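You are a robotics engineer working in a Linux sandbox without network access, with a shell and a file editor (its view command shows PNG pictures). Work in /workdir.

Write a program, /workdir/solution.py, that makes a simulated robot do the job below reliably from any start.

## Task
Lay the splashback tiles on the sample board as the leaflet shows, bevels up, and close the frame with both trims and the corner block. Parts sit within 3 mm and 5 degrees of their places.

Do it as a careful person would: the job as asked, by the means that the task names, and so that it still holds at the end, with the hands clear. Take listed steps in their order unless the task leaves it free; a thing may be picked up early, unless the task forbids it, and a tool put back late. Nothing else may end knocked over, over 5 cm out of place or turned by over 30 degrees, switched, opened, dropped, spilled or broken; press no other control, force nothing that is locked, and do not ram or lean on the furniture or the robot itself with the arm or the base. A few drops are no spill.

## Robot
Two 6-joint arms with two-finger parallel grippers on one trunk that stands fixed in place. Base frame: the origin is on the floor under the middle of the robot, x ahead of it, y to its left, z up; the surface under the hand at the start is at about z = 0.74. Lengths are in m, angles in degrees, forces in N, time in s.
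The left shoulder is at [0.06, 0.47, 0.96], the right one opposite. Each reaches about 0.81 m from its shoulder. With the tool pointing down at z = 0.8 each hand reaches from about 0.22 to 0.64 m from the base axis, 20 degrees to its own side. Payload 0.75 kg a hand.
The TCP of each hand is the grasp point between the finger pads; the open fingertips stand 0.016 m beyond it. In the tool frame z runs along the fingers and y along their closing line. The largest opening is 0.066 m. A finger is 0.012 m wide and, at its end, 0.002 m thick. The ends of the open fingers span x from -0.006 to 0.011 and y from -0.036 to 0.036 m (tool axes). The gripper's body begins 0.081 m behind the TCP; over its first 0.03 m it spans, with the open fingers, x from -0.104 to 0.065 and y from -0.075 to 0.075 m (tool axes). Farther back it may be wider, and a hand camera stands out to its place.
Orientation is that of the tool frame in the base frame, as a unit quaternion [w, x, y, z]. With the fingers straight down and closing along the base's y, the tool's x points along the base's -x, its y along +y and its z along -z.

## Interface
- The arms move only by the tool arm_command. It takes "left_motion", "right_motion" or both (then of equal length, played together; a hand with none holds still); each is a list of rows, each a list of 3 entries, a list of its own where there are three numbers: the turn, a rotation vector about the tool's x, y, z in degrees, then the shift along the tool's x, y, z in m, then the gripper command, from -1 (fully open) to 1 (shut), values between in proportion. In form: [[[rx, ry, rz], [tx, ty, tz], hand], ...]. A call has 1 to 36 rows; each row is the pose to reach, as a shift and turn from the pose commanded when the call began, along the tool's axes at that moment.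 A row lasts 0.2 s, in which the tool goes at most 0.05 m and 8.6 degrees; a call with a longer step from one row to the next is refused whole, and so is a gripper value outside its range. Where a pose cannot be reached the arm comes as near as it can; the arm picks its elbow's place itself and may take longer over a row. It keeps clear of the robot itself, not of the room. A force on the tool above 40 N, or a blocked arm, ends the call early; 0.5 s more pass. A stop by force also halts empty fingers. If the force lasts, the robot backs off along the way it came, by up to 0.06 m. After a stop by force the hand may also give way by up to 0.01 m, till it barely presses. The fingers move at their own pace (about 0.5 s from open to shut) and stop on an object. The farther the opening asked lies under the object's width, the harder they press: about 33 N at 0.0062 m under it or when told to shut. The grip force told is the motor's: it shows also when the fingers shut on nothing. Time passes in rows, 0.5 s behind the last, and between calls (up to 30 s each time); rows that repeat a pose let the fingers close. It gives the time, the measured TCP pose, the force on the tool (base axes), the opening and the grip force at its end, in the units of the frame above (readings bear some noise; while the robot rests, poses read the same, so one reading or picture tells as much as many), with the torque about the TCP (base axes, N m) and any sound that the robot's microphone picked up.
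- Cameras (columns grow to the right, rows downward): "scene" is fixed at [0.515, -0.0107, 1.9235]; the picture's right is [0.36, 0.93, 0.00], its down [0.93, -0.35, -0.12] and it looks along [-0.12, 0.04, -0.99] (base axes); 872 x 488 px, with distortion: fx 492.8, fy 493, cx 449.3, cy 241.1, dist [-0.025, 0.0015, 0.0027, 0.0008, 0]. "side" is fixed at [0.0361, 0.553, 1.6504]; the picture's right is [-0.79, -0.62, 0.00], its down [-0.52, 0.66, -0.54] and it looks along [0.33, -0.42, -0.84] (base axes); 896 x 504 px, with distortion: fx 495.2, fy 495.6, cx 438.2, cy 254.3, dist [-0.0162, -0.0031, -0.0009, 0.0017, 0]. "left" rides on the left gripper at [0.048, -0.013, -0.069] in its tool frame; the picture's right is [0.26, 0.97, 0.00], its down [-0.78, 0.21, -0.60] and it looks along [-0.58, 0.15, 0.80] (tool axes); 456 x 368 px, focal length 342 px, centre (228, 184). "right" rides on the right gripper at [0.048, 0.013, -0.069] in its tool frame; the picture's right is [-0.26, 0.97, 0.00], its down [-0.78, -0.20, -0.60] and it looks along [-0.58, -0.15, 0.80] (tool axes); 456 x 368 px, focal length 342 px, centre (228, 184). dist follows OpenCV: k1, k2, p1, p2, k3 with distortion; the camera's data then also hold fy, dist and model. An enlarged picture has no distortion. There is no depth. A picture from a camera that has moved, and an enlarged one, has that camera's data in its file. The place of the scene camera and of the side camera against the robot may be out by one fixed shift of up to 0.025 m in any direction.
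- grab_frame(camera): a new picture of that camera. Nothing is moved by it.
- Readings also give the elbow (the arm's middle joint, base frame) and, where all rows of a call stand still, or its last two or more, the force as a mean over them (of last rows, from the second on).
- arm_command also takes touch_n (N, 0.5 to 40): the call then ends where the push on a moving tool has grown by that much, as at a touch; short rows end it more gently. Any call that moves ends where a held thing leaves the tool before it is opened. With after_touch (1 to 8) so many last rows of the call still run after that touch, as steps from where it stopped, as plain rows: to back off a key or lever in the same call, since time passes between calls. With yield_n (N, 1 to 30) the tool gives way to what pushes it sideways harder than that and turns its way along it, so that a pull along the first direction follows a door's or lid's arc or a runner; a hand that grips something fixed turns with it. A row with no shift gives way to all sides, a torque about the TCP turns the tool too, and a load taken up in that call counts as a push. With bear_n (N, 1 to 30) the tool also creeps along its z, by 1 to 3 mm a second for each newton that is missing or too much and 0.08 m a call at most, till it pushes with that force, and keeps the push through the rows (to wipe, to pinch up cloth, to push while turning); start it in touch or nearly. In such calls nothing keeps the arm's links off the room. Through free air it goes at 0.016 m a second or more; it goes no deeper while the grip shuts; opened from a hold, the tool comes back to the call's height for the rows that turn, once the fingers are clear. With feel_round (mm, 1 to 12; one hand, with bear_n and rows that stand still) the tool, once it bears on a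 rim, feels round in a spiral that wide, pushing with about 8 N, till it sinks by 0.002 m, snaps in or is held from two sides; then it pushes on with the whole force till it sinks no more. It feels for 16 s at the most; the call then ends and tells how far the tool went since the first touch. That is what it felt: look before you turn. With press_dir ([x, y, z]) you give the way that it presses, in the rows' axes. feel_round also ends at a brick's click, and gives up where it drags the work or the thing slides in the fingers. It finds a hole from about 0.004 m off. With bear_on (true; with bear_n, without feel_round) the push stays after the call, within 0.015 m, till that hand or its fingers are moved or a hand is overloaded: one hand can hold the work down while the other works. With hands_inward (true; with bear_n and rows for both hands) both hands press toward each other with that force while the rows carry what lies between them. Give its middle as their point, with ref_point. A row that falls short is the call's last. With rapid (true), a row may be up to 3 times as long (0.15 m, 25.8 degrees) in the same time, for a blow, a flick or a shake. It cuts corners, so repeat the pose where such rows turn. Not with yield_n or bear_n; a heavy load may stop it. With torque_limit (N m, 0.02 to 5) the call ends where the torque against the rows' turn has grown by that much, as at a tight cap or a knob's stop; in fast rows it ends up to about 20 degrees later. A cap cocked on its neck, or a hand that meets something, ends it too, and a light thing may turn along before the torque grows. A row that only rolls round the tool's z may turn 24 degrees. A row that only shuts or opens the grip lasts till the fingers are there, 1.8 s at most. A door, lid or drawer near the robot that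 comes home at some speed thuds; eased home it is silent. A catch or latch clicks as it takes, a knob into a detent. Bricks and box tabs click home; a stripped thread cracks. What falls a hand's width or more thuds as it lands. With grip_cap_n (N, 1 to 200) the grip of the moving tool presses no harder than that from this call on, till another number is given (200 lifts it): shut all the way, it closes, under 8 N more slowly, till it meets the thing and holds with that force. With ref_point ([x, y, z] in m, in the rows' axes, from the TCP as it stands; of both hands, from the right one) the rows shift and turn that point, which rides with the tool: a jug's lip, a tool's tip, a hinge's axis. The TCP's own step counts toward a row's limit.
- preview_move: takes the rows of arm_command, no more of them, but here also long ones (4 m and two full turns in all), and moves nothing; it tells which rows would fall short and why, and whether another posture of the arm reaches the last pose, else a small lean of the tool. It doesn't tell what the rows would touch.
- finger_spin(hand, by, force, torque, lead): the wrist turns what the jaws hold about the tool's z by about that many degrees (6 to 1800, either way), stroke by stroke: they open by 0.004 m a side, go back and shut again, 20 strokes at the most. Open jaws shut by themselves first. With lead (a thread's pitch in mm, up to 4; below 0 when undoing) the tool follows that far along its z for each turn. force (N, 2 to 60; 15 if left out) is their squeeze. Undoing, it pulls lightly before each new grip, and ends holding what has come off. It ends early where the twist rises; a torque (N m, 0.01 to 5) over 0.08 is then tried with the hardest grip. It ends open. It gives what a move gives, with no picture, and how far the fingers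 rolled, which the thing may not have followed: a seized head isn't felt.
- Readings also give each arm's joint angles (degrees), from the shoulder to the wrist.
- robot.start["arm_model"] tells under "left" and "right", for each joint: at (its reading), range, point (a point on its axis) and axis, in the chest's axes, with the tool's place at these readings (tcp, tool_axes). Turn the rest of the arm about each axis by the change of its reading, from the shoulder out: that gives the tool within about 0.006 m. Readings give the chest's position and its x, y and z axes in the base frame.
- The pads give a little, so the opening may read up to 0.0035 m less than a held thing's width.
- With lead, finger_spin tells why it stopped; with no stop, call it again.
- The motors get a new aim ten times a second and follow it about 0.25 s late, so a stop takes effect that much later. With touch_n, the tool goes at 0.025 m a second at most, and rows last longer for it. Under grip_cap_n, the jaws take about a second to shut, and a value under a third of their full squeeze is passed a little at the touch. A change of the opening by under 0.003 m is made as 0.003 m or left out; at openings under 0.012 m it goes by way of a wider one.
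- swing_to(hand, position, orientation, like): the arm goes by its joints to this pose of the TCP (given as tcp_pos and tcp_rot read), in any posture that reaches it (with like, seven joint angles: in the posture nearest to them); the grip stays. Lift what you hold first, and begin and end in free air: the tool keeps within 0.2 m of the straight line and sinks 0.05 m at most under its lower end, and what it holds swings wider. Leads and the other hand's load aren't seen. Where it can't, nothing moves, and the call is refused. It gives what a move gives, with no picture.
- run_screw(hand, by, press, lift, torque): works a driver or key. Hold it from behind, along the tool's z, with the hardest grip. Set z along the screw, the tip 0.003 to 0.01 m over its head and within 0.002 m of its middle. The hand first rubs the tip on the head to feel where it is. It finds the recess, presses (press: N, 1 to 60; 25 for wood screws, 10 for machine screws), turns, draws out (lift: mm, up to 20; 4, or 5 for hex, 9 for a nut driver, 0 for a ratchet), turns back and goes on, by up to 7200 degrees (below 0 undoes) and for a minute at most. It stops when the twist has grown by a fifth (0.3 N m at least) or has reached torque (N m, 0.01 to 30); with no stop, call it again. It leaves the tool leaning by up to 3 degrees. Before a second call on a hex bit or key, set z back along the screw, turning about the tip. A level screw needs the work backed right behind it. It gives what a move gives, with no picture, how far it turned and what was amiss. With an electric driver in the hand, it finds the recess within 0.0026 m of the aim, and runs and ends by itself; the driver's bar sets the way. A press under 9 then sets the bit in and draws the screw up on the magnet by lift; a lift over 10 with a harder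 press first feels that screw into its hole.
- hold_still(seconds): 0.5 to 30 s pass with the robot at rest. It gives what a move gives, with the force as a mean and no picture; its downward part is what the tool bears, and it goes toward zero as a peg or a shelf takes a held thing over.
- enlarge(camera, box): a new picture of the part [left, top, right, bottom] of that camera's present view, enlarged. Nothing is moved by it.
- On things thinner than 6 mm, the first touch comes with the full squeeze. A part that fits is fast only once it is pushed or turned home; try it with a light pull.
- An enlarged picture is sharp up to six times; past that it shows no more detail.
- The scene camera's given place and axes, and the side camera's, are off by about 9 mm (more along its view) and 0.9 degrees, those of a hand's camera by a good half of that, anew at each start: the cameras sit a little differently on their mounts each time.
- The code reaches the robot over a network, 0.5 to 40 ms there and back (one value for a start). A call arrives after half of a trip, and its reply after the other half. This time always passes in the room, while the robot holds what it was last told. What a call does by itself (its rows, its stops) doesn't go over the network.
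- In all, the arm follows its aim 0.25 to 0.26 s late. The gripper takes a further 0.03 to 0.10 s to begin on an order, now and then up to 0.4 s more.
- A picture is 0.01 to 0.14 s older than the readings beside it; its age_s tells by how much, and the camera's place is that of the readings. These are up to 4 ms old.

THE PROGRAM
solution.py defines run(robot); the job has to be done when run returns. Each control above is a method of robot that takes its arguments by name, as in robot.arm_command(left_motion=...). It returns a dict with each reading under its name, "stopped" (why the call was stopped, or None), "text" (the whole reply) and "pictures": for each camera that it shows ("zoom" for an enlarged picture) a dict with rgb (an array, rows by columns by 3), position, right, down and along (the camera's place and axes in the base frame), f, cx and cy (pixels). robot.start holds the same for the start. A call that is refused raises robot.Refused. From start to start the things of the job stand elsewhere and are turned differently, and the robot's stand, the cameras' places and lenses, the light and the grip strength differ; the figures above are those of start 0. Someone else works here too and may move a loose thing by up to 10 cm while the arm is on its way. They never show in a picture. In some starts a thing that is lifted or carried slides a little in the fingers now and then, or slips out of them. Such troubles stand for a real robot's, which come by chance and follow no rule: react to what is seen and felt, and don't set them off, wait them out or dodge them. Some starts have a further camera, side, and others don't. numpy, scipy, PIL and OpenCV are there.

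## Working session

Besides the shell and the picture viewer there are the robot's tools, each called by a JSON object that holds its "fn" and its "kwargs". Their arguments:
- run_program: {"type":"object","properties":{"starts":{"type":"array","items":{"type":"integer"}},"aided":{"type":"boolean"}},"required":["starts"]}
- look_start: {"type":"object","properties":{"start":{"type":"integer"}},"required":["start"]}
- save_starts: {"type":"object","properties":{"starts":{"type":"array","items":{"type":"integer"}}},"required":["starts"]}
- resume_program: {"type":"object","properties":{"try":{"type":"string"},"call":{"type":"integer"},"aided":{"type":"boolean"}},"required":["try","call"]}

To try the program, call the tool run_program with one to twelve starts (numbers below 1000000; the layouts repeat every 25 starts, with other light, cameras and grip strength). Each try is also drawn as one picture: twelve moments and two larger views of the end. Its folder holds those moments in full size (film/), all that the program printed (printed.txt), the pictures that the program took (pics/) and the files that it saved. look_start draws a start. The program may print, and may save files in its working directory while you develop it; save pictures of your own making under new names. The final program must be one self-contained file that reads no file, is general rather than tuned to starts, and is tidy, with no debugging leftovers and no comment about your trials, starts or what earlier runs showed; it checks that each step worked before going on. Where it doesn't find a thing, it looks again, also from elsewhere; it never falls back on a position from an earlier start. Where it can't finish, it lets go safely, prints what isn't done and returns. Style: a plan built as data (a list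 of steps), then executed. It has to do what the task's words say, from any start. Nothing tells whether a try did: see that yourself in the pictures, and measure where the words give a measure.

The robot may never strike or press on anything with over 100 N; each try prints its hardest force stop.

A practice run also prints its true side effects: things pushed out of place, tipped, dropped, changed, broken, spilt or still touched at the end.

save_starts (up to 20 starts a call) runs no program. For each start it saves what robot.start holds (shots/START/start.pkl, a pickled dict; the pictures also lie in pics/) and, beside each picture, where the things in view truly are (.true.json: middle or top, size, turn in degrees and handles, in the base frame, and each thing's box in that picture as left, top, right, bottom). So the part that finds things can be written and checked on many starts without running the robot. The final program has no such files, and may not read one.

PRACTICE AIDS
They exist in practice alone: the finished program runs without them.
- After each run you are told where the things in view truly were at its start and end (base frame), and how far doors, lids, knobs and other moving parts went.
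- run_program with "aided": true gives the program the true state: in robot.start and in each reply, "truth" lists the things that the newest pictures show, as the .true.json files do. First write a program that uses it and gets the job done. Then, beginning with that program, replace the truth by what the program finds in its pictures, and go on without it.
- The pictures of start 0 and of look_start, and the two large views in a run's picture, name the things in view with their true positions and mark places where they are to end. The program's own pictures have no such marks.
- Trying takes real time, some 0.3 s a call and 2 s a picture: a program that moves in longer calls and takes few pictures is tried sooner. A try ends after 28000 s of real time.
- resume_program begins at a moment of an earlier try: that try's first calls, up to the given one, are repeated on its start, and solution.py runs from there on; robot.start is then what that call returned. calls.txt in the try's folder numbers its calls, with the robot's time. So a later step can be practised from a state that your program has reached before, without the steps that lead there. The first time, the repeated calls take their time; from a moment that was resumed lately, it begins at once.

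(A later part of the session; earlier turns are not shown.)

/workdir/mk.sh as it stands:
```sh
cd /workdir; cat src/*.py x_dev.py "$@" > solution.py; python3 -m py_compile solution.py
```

```bash
cd /workdir && cat src/h_plan.py; bash mk.sh
```

```text
# ---------------------------------------------------------------- the hand's shape and reach

def lattice(xs, ys, zs):
    return list(itertools.product(np.linspace(*xs), np.linspace(*ys), np.linspace(*zs)))


DOWN = np.diag([-1.0, 1.0, -1.0])
FINGER_SHELL = np.array([(x, y, 15.7 - back) for back in (0, 2.5, 5, 8, 12, 17, 23, 30, 40)
                         for x in np.linspace(-2.2 - 0.36 * back, 8.7 + 0.2 * back, 5)
                         for y in (0, 1.9 + 0.44 * back)] + lattice((-32, 32, 4), (0, 26, 2), (-48, -48, 1))) * MM
BODY = [np.array(part) * MM for part in (
    lattice((-32, 32, 3), (-77, 77, 9), (-104, -74, 2)), lattice((33, 69, 4), (-30, 30, 5), (-92, -59, 2)),
    [(x, y, z) for x, z in ((-70, -83), (-106, -83), (-124, -108), (-90, -130), (-30, -100)) for y in (-24, 0, 24)],
    lattice((-45, 45, 3), (-35, 35, 2), (-200, -110, 4)))]
PLATE_FRONT, PLATE_TOP = 0.186, 0.845
JOINT_EASE = np.array([10, 2, 6, 25, 10, 20]) * DEG


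def hand_points(width):
    return np.vstack([finger(FINGER_SHELL, -1, width), finger(FINGER_SHELL, 1, width), *BODY])


def arm_hulls(arm):
    """Clouds of points whose convex hulls together hold the whole arm."""
    elbow, wrist, _ = chain(arm.side, arm.q + arm.errors[:6])
    cube = np.array(lattice(*[(-1, 1, 2)] * 3))
    links = [np.vstack([end + cube * size for end in ends]) + arm.errors[6:9]
             for size, *ends in ((0.025, wrist, elbow), (0.05, elbow, (elbow + wrist) / 2),
                                 (0.05, elbow, SHOULDERS[arm.side]))]
    return links + [apply(arm.tool, part) for part in (*BODY, *(finger(FINGER_SHELL, s, arm.width) for s in (-1, 1)))]


def crowding(gap):
    """What a narrow gap costs."""
    return (max(3.5 * MM - gap, 0) / (1.5 * MM)) ** 2 if gap > 1.0 * MM else np.inf


def plate_gap(arm, q, points):
    """How far these points of the tool stay from the plate on which the arms stand."""
    points = apply(forward(arm.side, q), points)
    return np.maximum(points[:, 0] - PLATE_FRONT, points[:, 2] - PLATE_TOP).min()


def strain(arm, pose):
    """What a pose costs the arm: more near its limits, and endless beyond them."""
    q = arm.joints_at(pose)
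    room = np.minimum(q - JOINT_LOW, JOINT_HIGH - q)
    if room.min() <= 0:
        return np.inf
    return 0.6 * np.exp(-room / JOINT_EASE).sum() + 0.05 * q[3] ** 2 + 0.02 * q[5] ** 2 \
        + crowding(plate_gap(arm, q, HAND) / 3 + MM)


def grip_styles(shape):
    """(cost, tool pose in the thing's frame) of the ways to take it across its width."""
    length = shape.size[0]
    height = 6.5 * MM if shape.holes else 1.6 * MM
    offsets = (0, -0.15, 0.15, -0.3, 0.3) if shape.size[1] < 0.1 * length else (0, -0.13, 0.13)
    tilts = np.array([0, 12, 22, 30, 37, 43, -12, -22, -30, -35]) * DEG
    rolls = np.array([0, -6, 6] if shape.holes else [0]) * DEG
    styles = []
    for tilt, roll, offset in itertools.product(tilts, rolls, offsets):
        rotation = rot_x(roll) @ rot_y(-tilt) @ DOWN
        tip = np.array([offset * length, 0, height + 5.5 * MM * abs(np.sin(tilt))])
        cost = 1.3 * tilt ** 2 + 0.2 * (tilt < 0) + 25 * abs(roll) + 15 * offset ** 2 + 10 * abs(offset) * length
        styles.append((cost, frame(rotation, tip - rotation @ TIP)))
    return styles


def leanings():
    """Tool orientations, leaning to all sides and spun all round."""
    leans = [np.eye(3)] + [turn(heading(side * DEG) * tilt * DEG)
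                           for tilt in (15, 25, 33, 40, 46) for side in range(0, 360, 15)]
    return np.array([lean @ rot_z(spin * DEG) @ DOWN for lean in leans for spin in range(0, 360, 30)])


LEANINGS = leanings()
HAND = hand_points(OPEN)
SHUT_FINGERS = hand_points(0.0)[:2 * len(FINGER_SHELL)]
GRASP_ROOM, RELEASE_ROOM = 11 * MM, 7 * MM
PIN_RELEASE = 3.5 * MM
PUSH_HEIGHT, PUSH_RUN_UP = 2.2 * MM, 4 * MM
DRAG_LENGTH, DRAG_LAG = 75 * MM, 5 * MM
# (cost, spin, lean, distance back, distance inward) of the places to look from, the cheapest first.
LOOKOUTS = sorted((abs(spin) / 20 + abs(lean) / 12 + 20 * back + 10 * abs(pull), spin * DEG, lean * DEG, back, pull)
                  for spin in (0, -25, 25, -50, 50, -90, 90) for lean in (0, 12, -12, 24)
                  for back in (0, 0.025, 0.05, 0.09) for pull in np.arange(-0.06, 0.13, 0.02))
# Pairs of joint steps by which a route may leave its start and come to its goal: raised, or drawn in.
DETOURS = sorted(itertools.product(np.array([(0, 0, 0, 0, 0, 0), (0, -10, 0, 0, 10, 0), (0, -22, 0, 0, 22, 0),
                                             (0, -12, 18, 0, -4, 0), (0, -25, 37, 0, -8, 0),
                                             (0, -40, 60, 0, -12, 0)]) * DEG, repeat=2),
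                 key=lambda pair: np.abs(pair).sum())


def fingertip(rotation, direction):
    """From the TCP to where the shut fingers first meet a tile's side, at the height of their lowest corner."""
    points = SHUT_FINGERS @ rotation.T
    lowest = points[:, 2].min()
    points = points[points[:, 2] < lowest + TILE_HEIGHT - BEVEL[1] - PUSH_HEIGHT + 0.5 * MM]
    lead = points @ direction
    point = points[lead > lead.max() - 0.6 * MM].mean(0)
    return np.r_[(point + direction * (lead.max() - point @ direction))[:2], lowest]


# ---------------------------------------------------------------- planning

@dataclass
class Carry:
    """The pose is the part's present one, turned within its symmetry so that the grip fits it."""
    cost: float
    arm: Arm
    part: Thing
    pose: np.ndarray
    grip: np.ndarray
    spots: list


@dataclass
class Stroke:
    """A move of the shut fingertips, from the tool pose start by shift."""
    cost: float
    arm: Arm
    start: np.ndarray
    shift: np.ndarray


@dataclass
class Spot:
    """A pose in which a part may be let go; a pinned one is let go a little above it."""
    cost: float
    pose: np.ndarray
    pinned: bool = False


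def cheapest(options):
    best = min(options, key=lambda option: option.cost, default=None)
    return best if best and best.cost < np.inf else None


class Planner:
    """Chooses grips, spots and strokes that the arms can reach and that touch nothing else."""

    def __init__(self, room, arms):
        self.room, self.arms = room, arms

    def change(self, arm):
        return 0.5 * any(other.busy for other in self.arms if other is not arm)

    def hold(self, arm, part, grip, spots, taking=False):
        """(cost, spot, the part's pose there) of the best spot at which to have the part in this grip."""
        points = hand_points(part.shape.size[1] + (GRASP_ROOM if taking else RELEASE_ROOM))
        best = (np.inf, None, None)
        for spot in spots:
            for turned in part.shape.turns if spot.cost < best[0] else ():
                pose = spot.pose @ turned
                tool = shifted(pose @ grip, UP * PIN_RELEASE * spot.pinned)
                cost = spot.cost + strain(arm, tool)
                if cost < best[0]:
                    cost += crowding(self.room.clearance(apply(tool, points), self.room.support(pose[:3, 3]), part))
                if cost < best[0]:
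                    best = (cost, spot, pose)
        return best

    def holds(self, part, spots, taking=False):
        """The same for each arm and style of grip that is possible at all."""
        found = {(arm, k): self.hold(arm, part, grip, spots, taking)
                 for arm in self.arms for k, (_, grip) in enumerate(grip_styles(part.shape))}
        return {key: hold for key, hold in found.items() if hold[0] < np.inf}

    def join(self, part, takes, puts, spots):
        styles = grip_styles(part.shape)
        return cheapest(Carry(takes[arm, k][0] + puts[arm, k][0] + styles[k][0] + self.change(arm), arm, part,
                              takes[arm, k][2], styles[k][1], spots)
                        for arm, k in takes if (arm, k) in puts)

    def carry(self, parts, spots):
        """The best way to bring one of the parts to one of the spots, if need be by way of a free place."""
        puts = self.holds(parts[0], spots)
        takes = {part: self.holds(part, [Spot(0, part.pose)], True) for part in parts}
        direct = cheapest(filter(None, (self.join(part, takes[part], puts, spots) for part in parts)))
        if direct or not puts or not any(takes.values()):
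            return direct
        relays = []
        for spot in self.free_spots(parts[0]):
            midway = self.holds(parts[0], [spot], True)
            onward = self.join(parts[0], midway, puts, spots)
            for part in parts if onward else ():
                relay = self.join(part, takes[part], midway, [spot])
                if relay:
                    relay.cost += onward.cost
                    relays.append(relay)
            if len(relays) >= 12 * len(parts):
                break
        return cheapest(relays)

    def gap(self, part, pose):
        return self.room.clearance(apply(pose, part.shape.sole), self.room.support(pose[:3, 3]), part)

    def free_spots(self, part):
        """Free places on the table or the slab, those between the arms first."""
        places = itertools.product(np.arange(0.25, 0.6, 0.025), np.arange(-0.3, 0.31, 0.03))
        for x, y in sorted(places, key=lambda place: np.hypot(place[0] - 0.3, 1.5 * place[1])):
            level = self.room.support(np.array([x, y, 0]))
            for yaw in np.arange(0, part.shape.period, 30 * DEG):
                pose = flat(x, y, level, yaw)
                corners = apply(pose, part.shape.corners)
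                if corners[:, 0].min() > self.room.front and all(self.room.support(c) == level for c in corners) \
                        and self.gap(part, pose) > 8 * MM:
                    yield Spot(0, pose)

    def sweep(self, part, start, end):
        """The least gap beside a part that slides from start to end."""
        count = int(np.linalg.norm(end[:3, 3] - start[:3, 3]) / (8 * MM)) + 3
        return min(self.gap(part, between(start, end, share)) for share in np.linspace(0, 1, count)[1:])

    def staging(self, part, goal):
        """Spots short of a tile's goal, where the fingers may find room and from which it can be pushed home."""
        offsets = [(-back, side) for back in (8, 10, 12, 14, 17, 21, 27, 35, 45, 60, 75, 90, 105)
                   for side in (0, -2, -3.5, 2)]
        offsets += [(-back, way * side) for side in (8, 10, 12, 14, 17, 21) for way in (-1, 1) for back in (2, 3)]
        spots = []
        for offset in np.array(offsets) * MM:
            pose, lane = (shifted(goal, self.room.board.pose[:3, :2] @ shift)
                          for shift in (offset, np.where(np.abs(offset) < 5 * MM, offset, np.sign(offset) * 5 * MM)))
            cost = np.abs(offset).max() / 0.03 + np.abs(offset).min() / 0.02 + crowding(self.gap(part, pose))
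            if cost < np.inf and self.room.support(pose[:3, 3]) > TABLE_Z:
                cost += max(1 - self.sweep(part, pose, lane) / (2 * MM), 0) ** 2
            if cost < 8 and self.room.support(pose[:3, 3]) > TABLE_Z:
                spots.append(Spot(cost, pose))
        return sorted(spots, key=lambda spot: spot.cost)

    def stroke(self, part, costs, contacts, offset, shift):
        """The best stroke from one of the (cost, point) contacts; costs rate LEANINGS, offset places the TCP."""
        level, points, options = self.room.support(part.place), hand_points(0.0), []
        for arm, (extra, point) in itertools.product(self.arms, contacts):
            wrists = [p - LEANINGS @ (TIP + UP * WRIST_TO_TCP) - SHOULDERS[arm.side] for p in (point, point + shift)]
            for k in np.flatnonzero(np.linalg.norm(wrists, axis=2).max(0) < UPPER_ARM + FOREARM + 0.02):
                options.append((costs[k] + extra + self.change(arm), k, arm, point))
        best = Stroke(np.inf, None, None, None)
        for cost, k, arm, point in sorted(options, key=lambda option: option[0]):
            if cost >= best.cost:
                break
            start = frame(LEANINGS[k], point - offset(LEANINGS[k]))
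            end = shifted(start, shift)
            cost += max(strain(arm, pose) for pose in (start, end))
            if cost < best.cost:
                cost += crowding(min(self.room.clearance(apply(pose, points), level, part) for pose in (start, end)))
            if cost < best.cost:
                best = Stroke(cost, arm, start, shift)
        return cheapest([best])

    def push(self, tile, goal, extra):
        """(stroke, direction, expected pose) of the next push on a tile's side that brings it nearer its goal."""
        error = (goal[:3, 3] - tile.place) * (1, 1, 0)
        twist = wrap(yaw_of(goal) - yaw_of(tile.pose), tile.shape.period)
        if abs(twist) > 20 * DEG or not self.room.rests(tile) or self.room.support(tile.place) == TABLE_Z:
            return None
        half = np.array(tile.shape.size[:2]) / 2
        faces = [(heading(yaw_of(tile.pose) + k * np.pi / 2), *np.roll(half, k)) for k in range(4)]
        for ahead, depth, width in sorted(faces, key=lambda face: -error @ face[0] - abs(twist) * face[2] / 2):
            aside, left = np.cross(UP, ahead), error @ ahead
            if left + abs(twist) * width < 0.6 * MM or left < -0.5 * MM or left < 0.15 * abs(error @ aside):
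                continue
            along = max(left, 0.3 * MM) if left < 25 * MM else min(left - 12 * MM, 35 * MM)
            moves = [np.clip(error @ aside + lane, -0.4 * along, 0.4 * along)
                     for lane in ((0,) if left < 25 * MM else (0, -3 * MM, 3 * MM))]
            ends = [nudged(tile.pose, np.r_[ahead * along + aside * across, 0, 0, twist]) for across in moves]
            gaps = [min(self.sweep(tile, tile.pose, end), 2.5 * MM) for end in ends]
            across, end = moves[np.argmax(gaps)], ends[np.argmax(gaps)]
            if max(gaps) < -3 * MM and along > 6 * MM:
                continue
            gyration = depth ** 2 + width ** 2
            ideal = np.clip(-(gyration * twist + depth * across) / along, 9 * MM - width, width - 9 * MM)
            shift = ahead * (along - ideal * twist + PUSH_RUN_UP + extra) + aside * (across - depth * twist)
            face = tile.place - ahead * (depth + PUSH_RUN_UP) + UP * PUSH_HEIGHT
            contacts = [(abs(slide) * (along / gyration / (2 * DEG) + 20), face + aside * (ideal + slide))
                        for slide in np.arange(-28, 29, 7) * MM if abs(ideal + slide) < width - 4 * MM]
            costs = 1 - LEANINGS[:, 2, 2] ** 2 + 0.6 * np.abs(LEANINGS[:, :, 0] @ ahead) \
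                + 3 * np.maximum(0.35 - LEANINGS[:, :, 2] @ ahead, 0)
            stroke = self.stroke(tile, costs, contacts, lambda rotation: fingertip(rotation, ahead), shift)
            if stroke:
                return stroke, ahead, end
        return None

    def press(self, part, contacts, shift):
        """A stroke that bears on the part's top at one of the (cost, distance along it) contacts.

        It draws the part from a little behind its middle, so that a trim does not roll over.
        """
        def lowest(rotation):
            points = SHUT_FINGERS @ rotation.T
            return points[points[:, 2] < points[:, 2].min() + 0.6 * MM].mean(0)

        costs = 1.5 * (1 - LEANINGS[:, 2, 2] ** 2) + np.abs(LEANINGS[:, 2, 0])
        contacts = [(cost, apply(part.pose, (along, 0, part.shape.size[2])) - unit(shift) * 5 * MM)
                    for cost, along in contacts]
        return self.stroke(part, costs, contacts, lowest, shift)

    def drag(self, part, spots):
        """The next stroke that draws a part which cannot be taken toward a place where it can."""
        puts, styles = self.holds(part, spots), grip_styles(part.shape)
        if not puts or self.holds(part, [Spot(0, part.pose)], True) and self.room.support(part.place) > TABLE_Z:
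            return None
        reach, now = max(part.shape.size[0] / 2 - 10 * MM, 0), self.gap(part, part.pose)
        contacts = [(0.3 * abs(share), share * reach) for share in (0, -0.5, 0.5, -1, 1)]
        front = min(self.room.front, apply(part.pose, part.shape.corners)[:, 0].min())
        best = Stroke(np.inf, None, None, None)
        for length, angle in itertools.product((0.025, 0.05, 0.08, 0.12, 0.17, 0.25), np.arange(0, 360, 30) * DEG):
            end, cost = shifted(part.pose, heading(angle) * length), length / 0.03
            if cost < best.cost and apply(end, part.shape.corners)[:, 0].min() > front:
                cost += 2 * np.exp((min(now, 0) - self.sweep(part, part.pose, end)) / (3 * MM))
                takes = self.holds(part, [Spot(0, end)], True) if cost < min(best.cost, 30) else {}
                cost += min((take[0] + styles[k][0] + min(puts.get((arm, k), [np.inf])[0], 5)
                             for (arm, k), take in takes.items()), default=np.inf)
                stroke = cost < best.cost and self.press(part, contacts, heading(angle) * min(length + DRAG_LAG, DRAG_LENGTH))
                if stroke and cost + stroke.cost < best.cost:
                    best = Stroke(cost + stroke.cost, stroke.arm, stroke.start, stroke.shift)
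        return cheapest([best])

    def lookout(self, arm, rotation, point, distance=0.075):
        """A tool pose, turned about like this, from which the hand's camera shows the point."""
        best = Spot(np.inf, None)
        inward = unit((SHOULDERS[arm.side] - point) * (1, 1, 0))
        for cost, spin, lean, back, pull in LOOKOUTS:
            if cost >= best.cost:
                break
            turned = turn(np.cross(UP, inward) * lean) @ rot_z(spin) @ rotation
            pose = frame(turned, point - turned @ (-0.012 - 0.2 * back, 0, distance + back) + inward * pull)
            pose = shifted(pose, UP * max(self.room.ceiling - apply(pose, HAND)[:, 2].min(), 0))
            x, y, depth = apply(inverse(pose @ arm.mount), point)
            cost += 8 * (max(-y / depth - 0.25, 0) + max(abs(x) / depth - 0.3, 0))
            if cost < best.cost and strain(arm, pose) < 4 and self.room.headroom(apply(pose, HAND)) > 0:
                best = Spot(cost, pose)
        if best.pose is None:
            raise Trouble("there is no place to look from")
        return best.pose

    def route(self, arm, start, goal, points):
        """Joint angles from start to goal that keep these points of the tool clear of everything."""
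        def gap(q):
            return min(self.room.headroom(apply(arm.tool_at(q), points)), plate_gap(arm, q, points))

        wanted, best = min(gap(start), gap(goal), 20 * MM) - 2 * MM, (-np.inf, None)
        for out, back in DETOURS:
            knots = np.array([start, *np.clip([start + out, goal + back], JOINT_LOW, JOINT_HIGH), goal])
            times = np.r_[0, np.cumsum(np.abs(np.diff(knots, axis=0) * (1.6, 1.6, 1.3, 1, 1, 1)).max(1) + 1e-6)]
            shares = np.linspace(0, 1, int(times[-1] / (5.5 * DEG)) + 4)[1:]
            shares = (shares + (1 - np.cos(shares * np.pi)) / 2) / 2
            path = np.array([np.interp(shares * times[-1], times, column) for column in knots.T]).T
            for q in path[:-1]:
                tool = arm.tool_at(q)
                lift = self.room.ceiling - apply(tool, points)[:, 2].min()
                q[1] -= max(lift, 0) / np.linalg.norm((tool[:3, 3] - SHOULDERS[arm.side])[:2])
            best = max(best, (min(map(gap, path)), list(path)), key=lambda pair: pair[0])
            if best[0] >= wanted:
                break
        return best[1]
```

{"fn": "run_program", "kwargs": {"starts": [0]}}

```text
start 0: the program ran to its end; ended at 1592 s after 1092 calls; force stops 0; side effects: panel side is still touched; picture: runs/015_start0/film.png
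truly, at the start (base frame, m): black tile middle [0.401, 0.487, 0.745], turned 167.0 degrees; black tile middle [0.432, 0.247, 0.745], turned 84.0 degrees; black tile middle [0.524, -0.291, 0.745], turned -160.0 degrees; grey half tile middle [0.411, -0.275, 0.745], turned -2.0 degrees; grey tile middle [0.325, 0.184, 0.745], turned -112.0 degrees; grey tile middle [0.535, 0.343, 0.745], turned -84.0 degrees; grey half tile middle [0.418, -0.362, 0.745], turned -116.0 degrees; black tile middle [0.649, 0.209, 0.745], turned 28.0 degrees; green tile middle [0.415, -0.502, 0.745], turned -83.0 degrees; black tile middle [0.635, 0.335, 0.745], turned 125.0 degrees; grey half tile middle [0.336, -0.31, 0.745], turned -144.0 degrees; grey tile middle [0.428, 0.36, 0.745], turned 3.0 degrees; grey tile middle [0.541, 0.201, 0.745], turned -99.0 degrees; grey half tile middle [0.677, -0.339, 0.745], turned -143.0 degrees; short oak trim middle [0.61, -0.38, 0.747], turned -90.0 degrees; long oak trim middle [0.308, -0.065, 0.747], turned -89.0 degrees
truly, at the end (base frame, m): black tile middle [0.492, 0.049, 0.757], turned -90.0 degrees; black tile middle [0.59, -0.149, 0.757], turned 90.0 degrees; black tile middle [0.59, -0.05, 0.757], turned -90.0 degrees; grey half tile middle [0.541, 0.074, 0.757], turned 180.0 degrees; grey tile middle [0.541, -0.099, 0.757], turned -90.0 degrees; grey tile middle [0.442, 0.001, 0.757], turned -90.0 degrees; grey half tile middle [0.541, -0.174, 0.757], turned 0.0 degrees; black tile middle [0.492, -0.148, 0.757], turned -90.0 degrees; green tile middle [0.492, -0.049, 0.757], turned -90.0 degrees; black tile middle [0.59, 0.049, 0.757], turned 90.0 degrees; grey half tile middle [0.442, 0.074, 0.757], turned 0.0 degrees;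 grey tile middle [0.443, -0.1, 0.757], turned 90.0 degrees; grey tile middle [0.541, 0.0, 0.757], turned -90.0 degrees; grey half tile middle [0.442, -0.174, 0.757], turned 180.0 degrees; short oak trim middle [0.53, -0.206, 0.772], turned -179.0 degrees; long oak trim middle [0.407, -0.05, 0.759], turned -90.0 degrees
[347 s, call 216] Trouble: the black tile cannot be set down as it is held.
[350 s, call 218] While letting go: the black tile cannot be set down as it is held.
[1045 s, call 679] Trouble: the fingers do not get down beside the half tile.
[1198 s, call 781] Trouble: the fingers do not get down beside the grey tile.
[1592 s, call 1092] Trouble: the short trim does not go down.
dev abort
cpu 133 s
```

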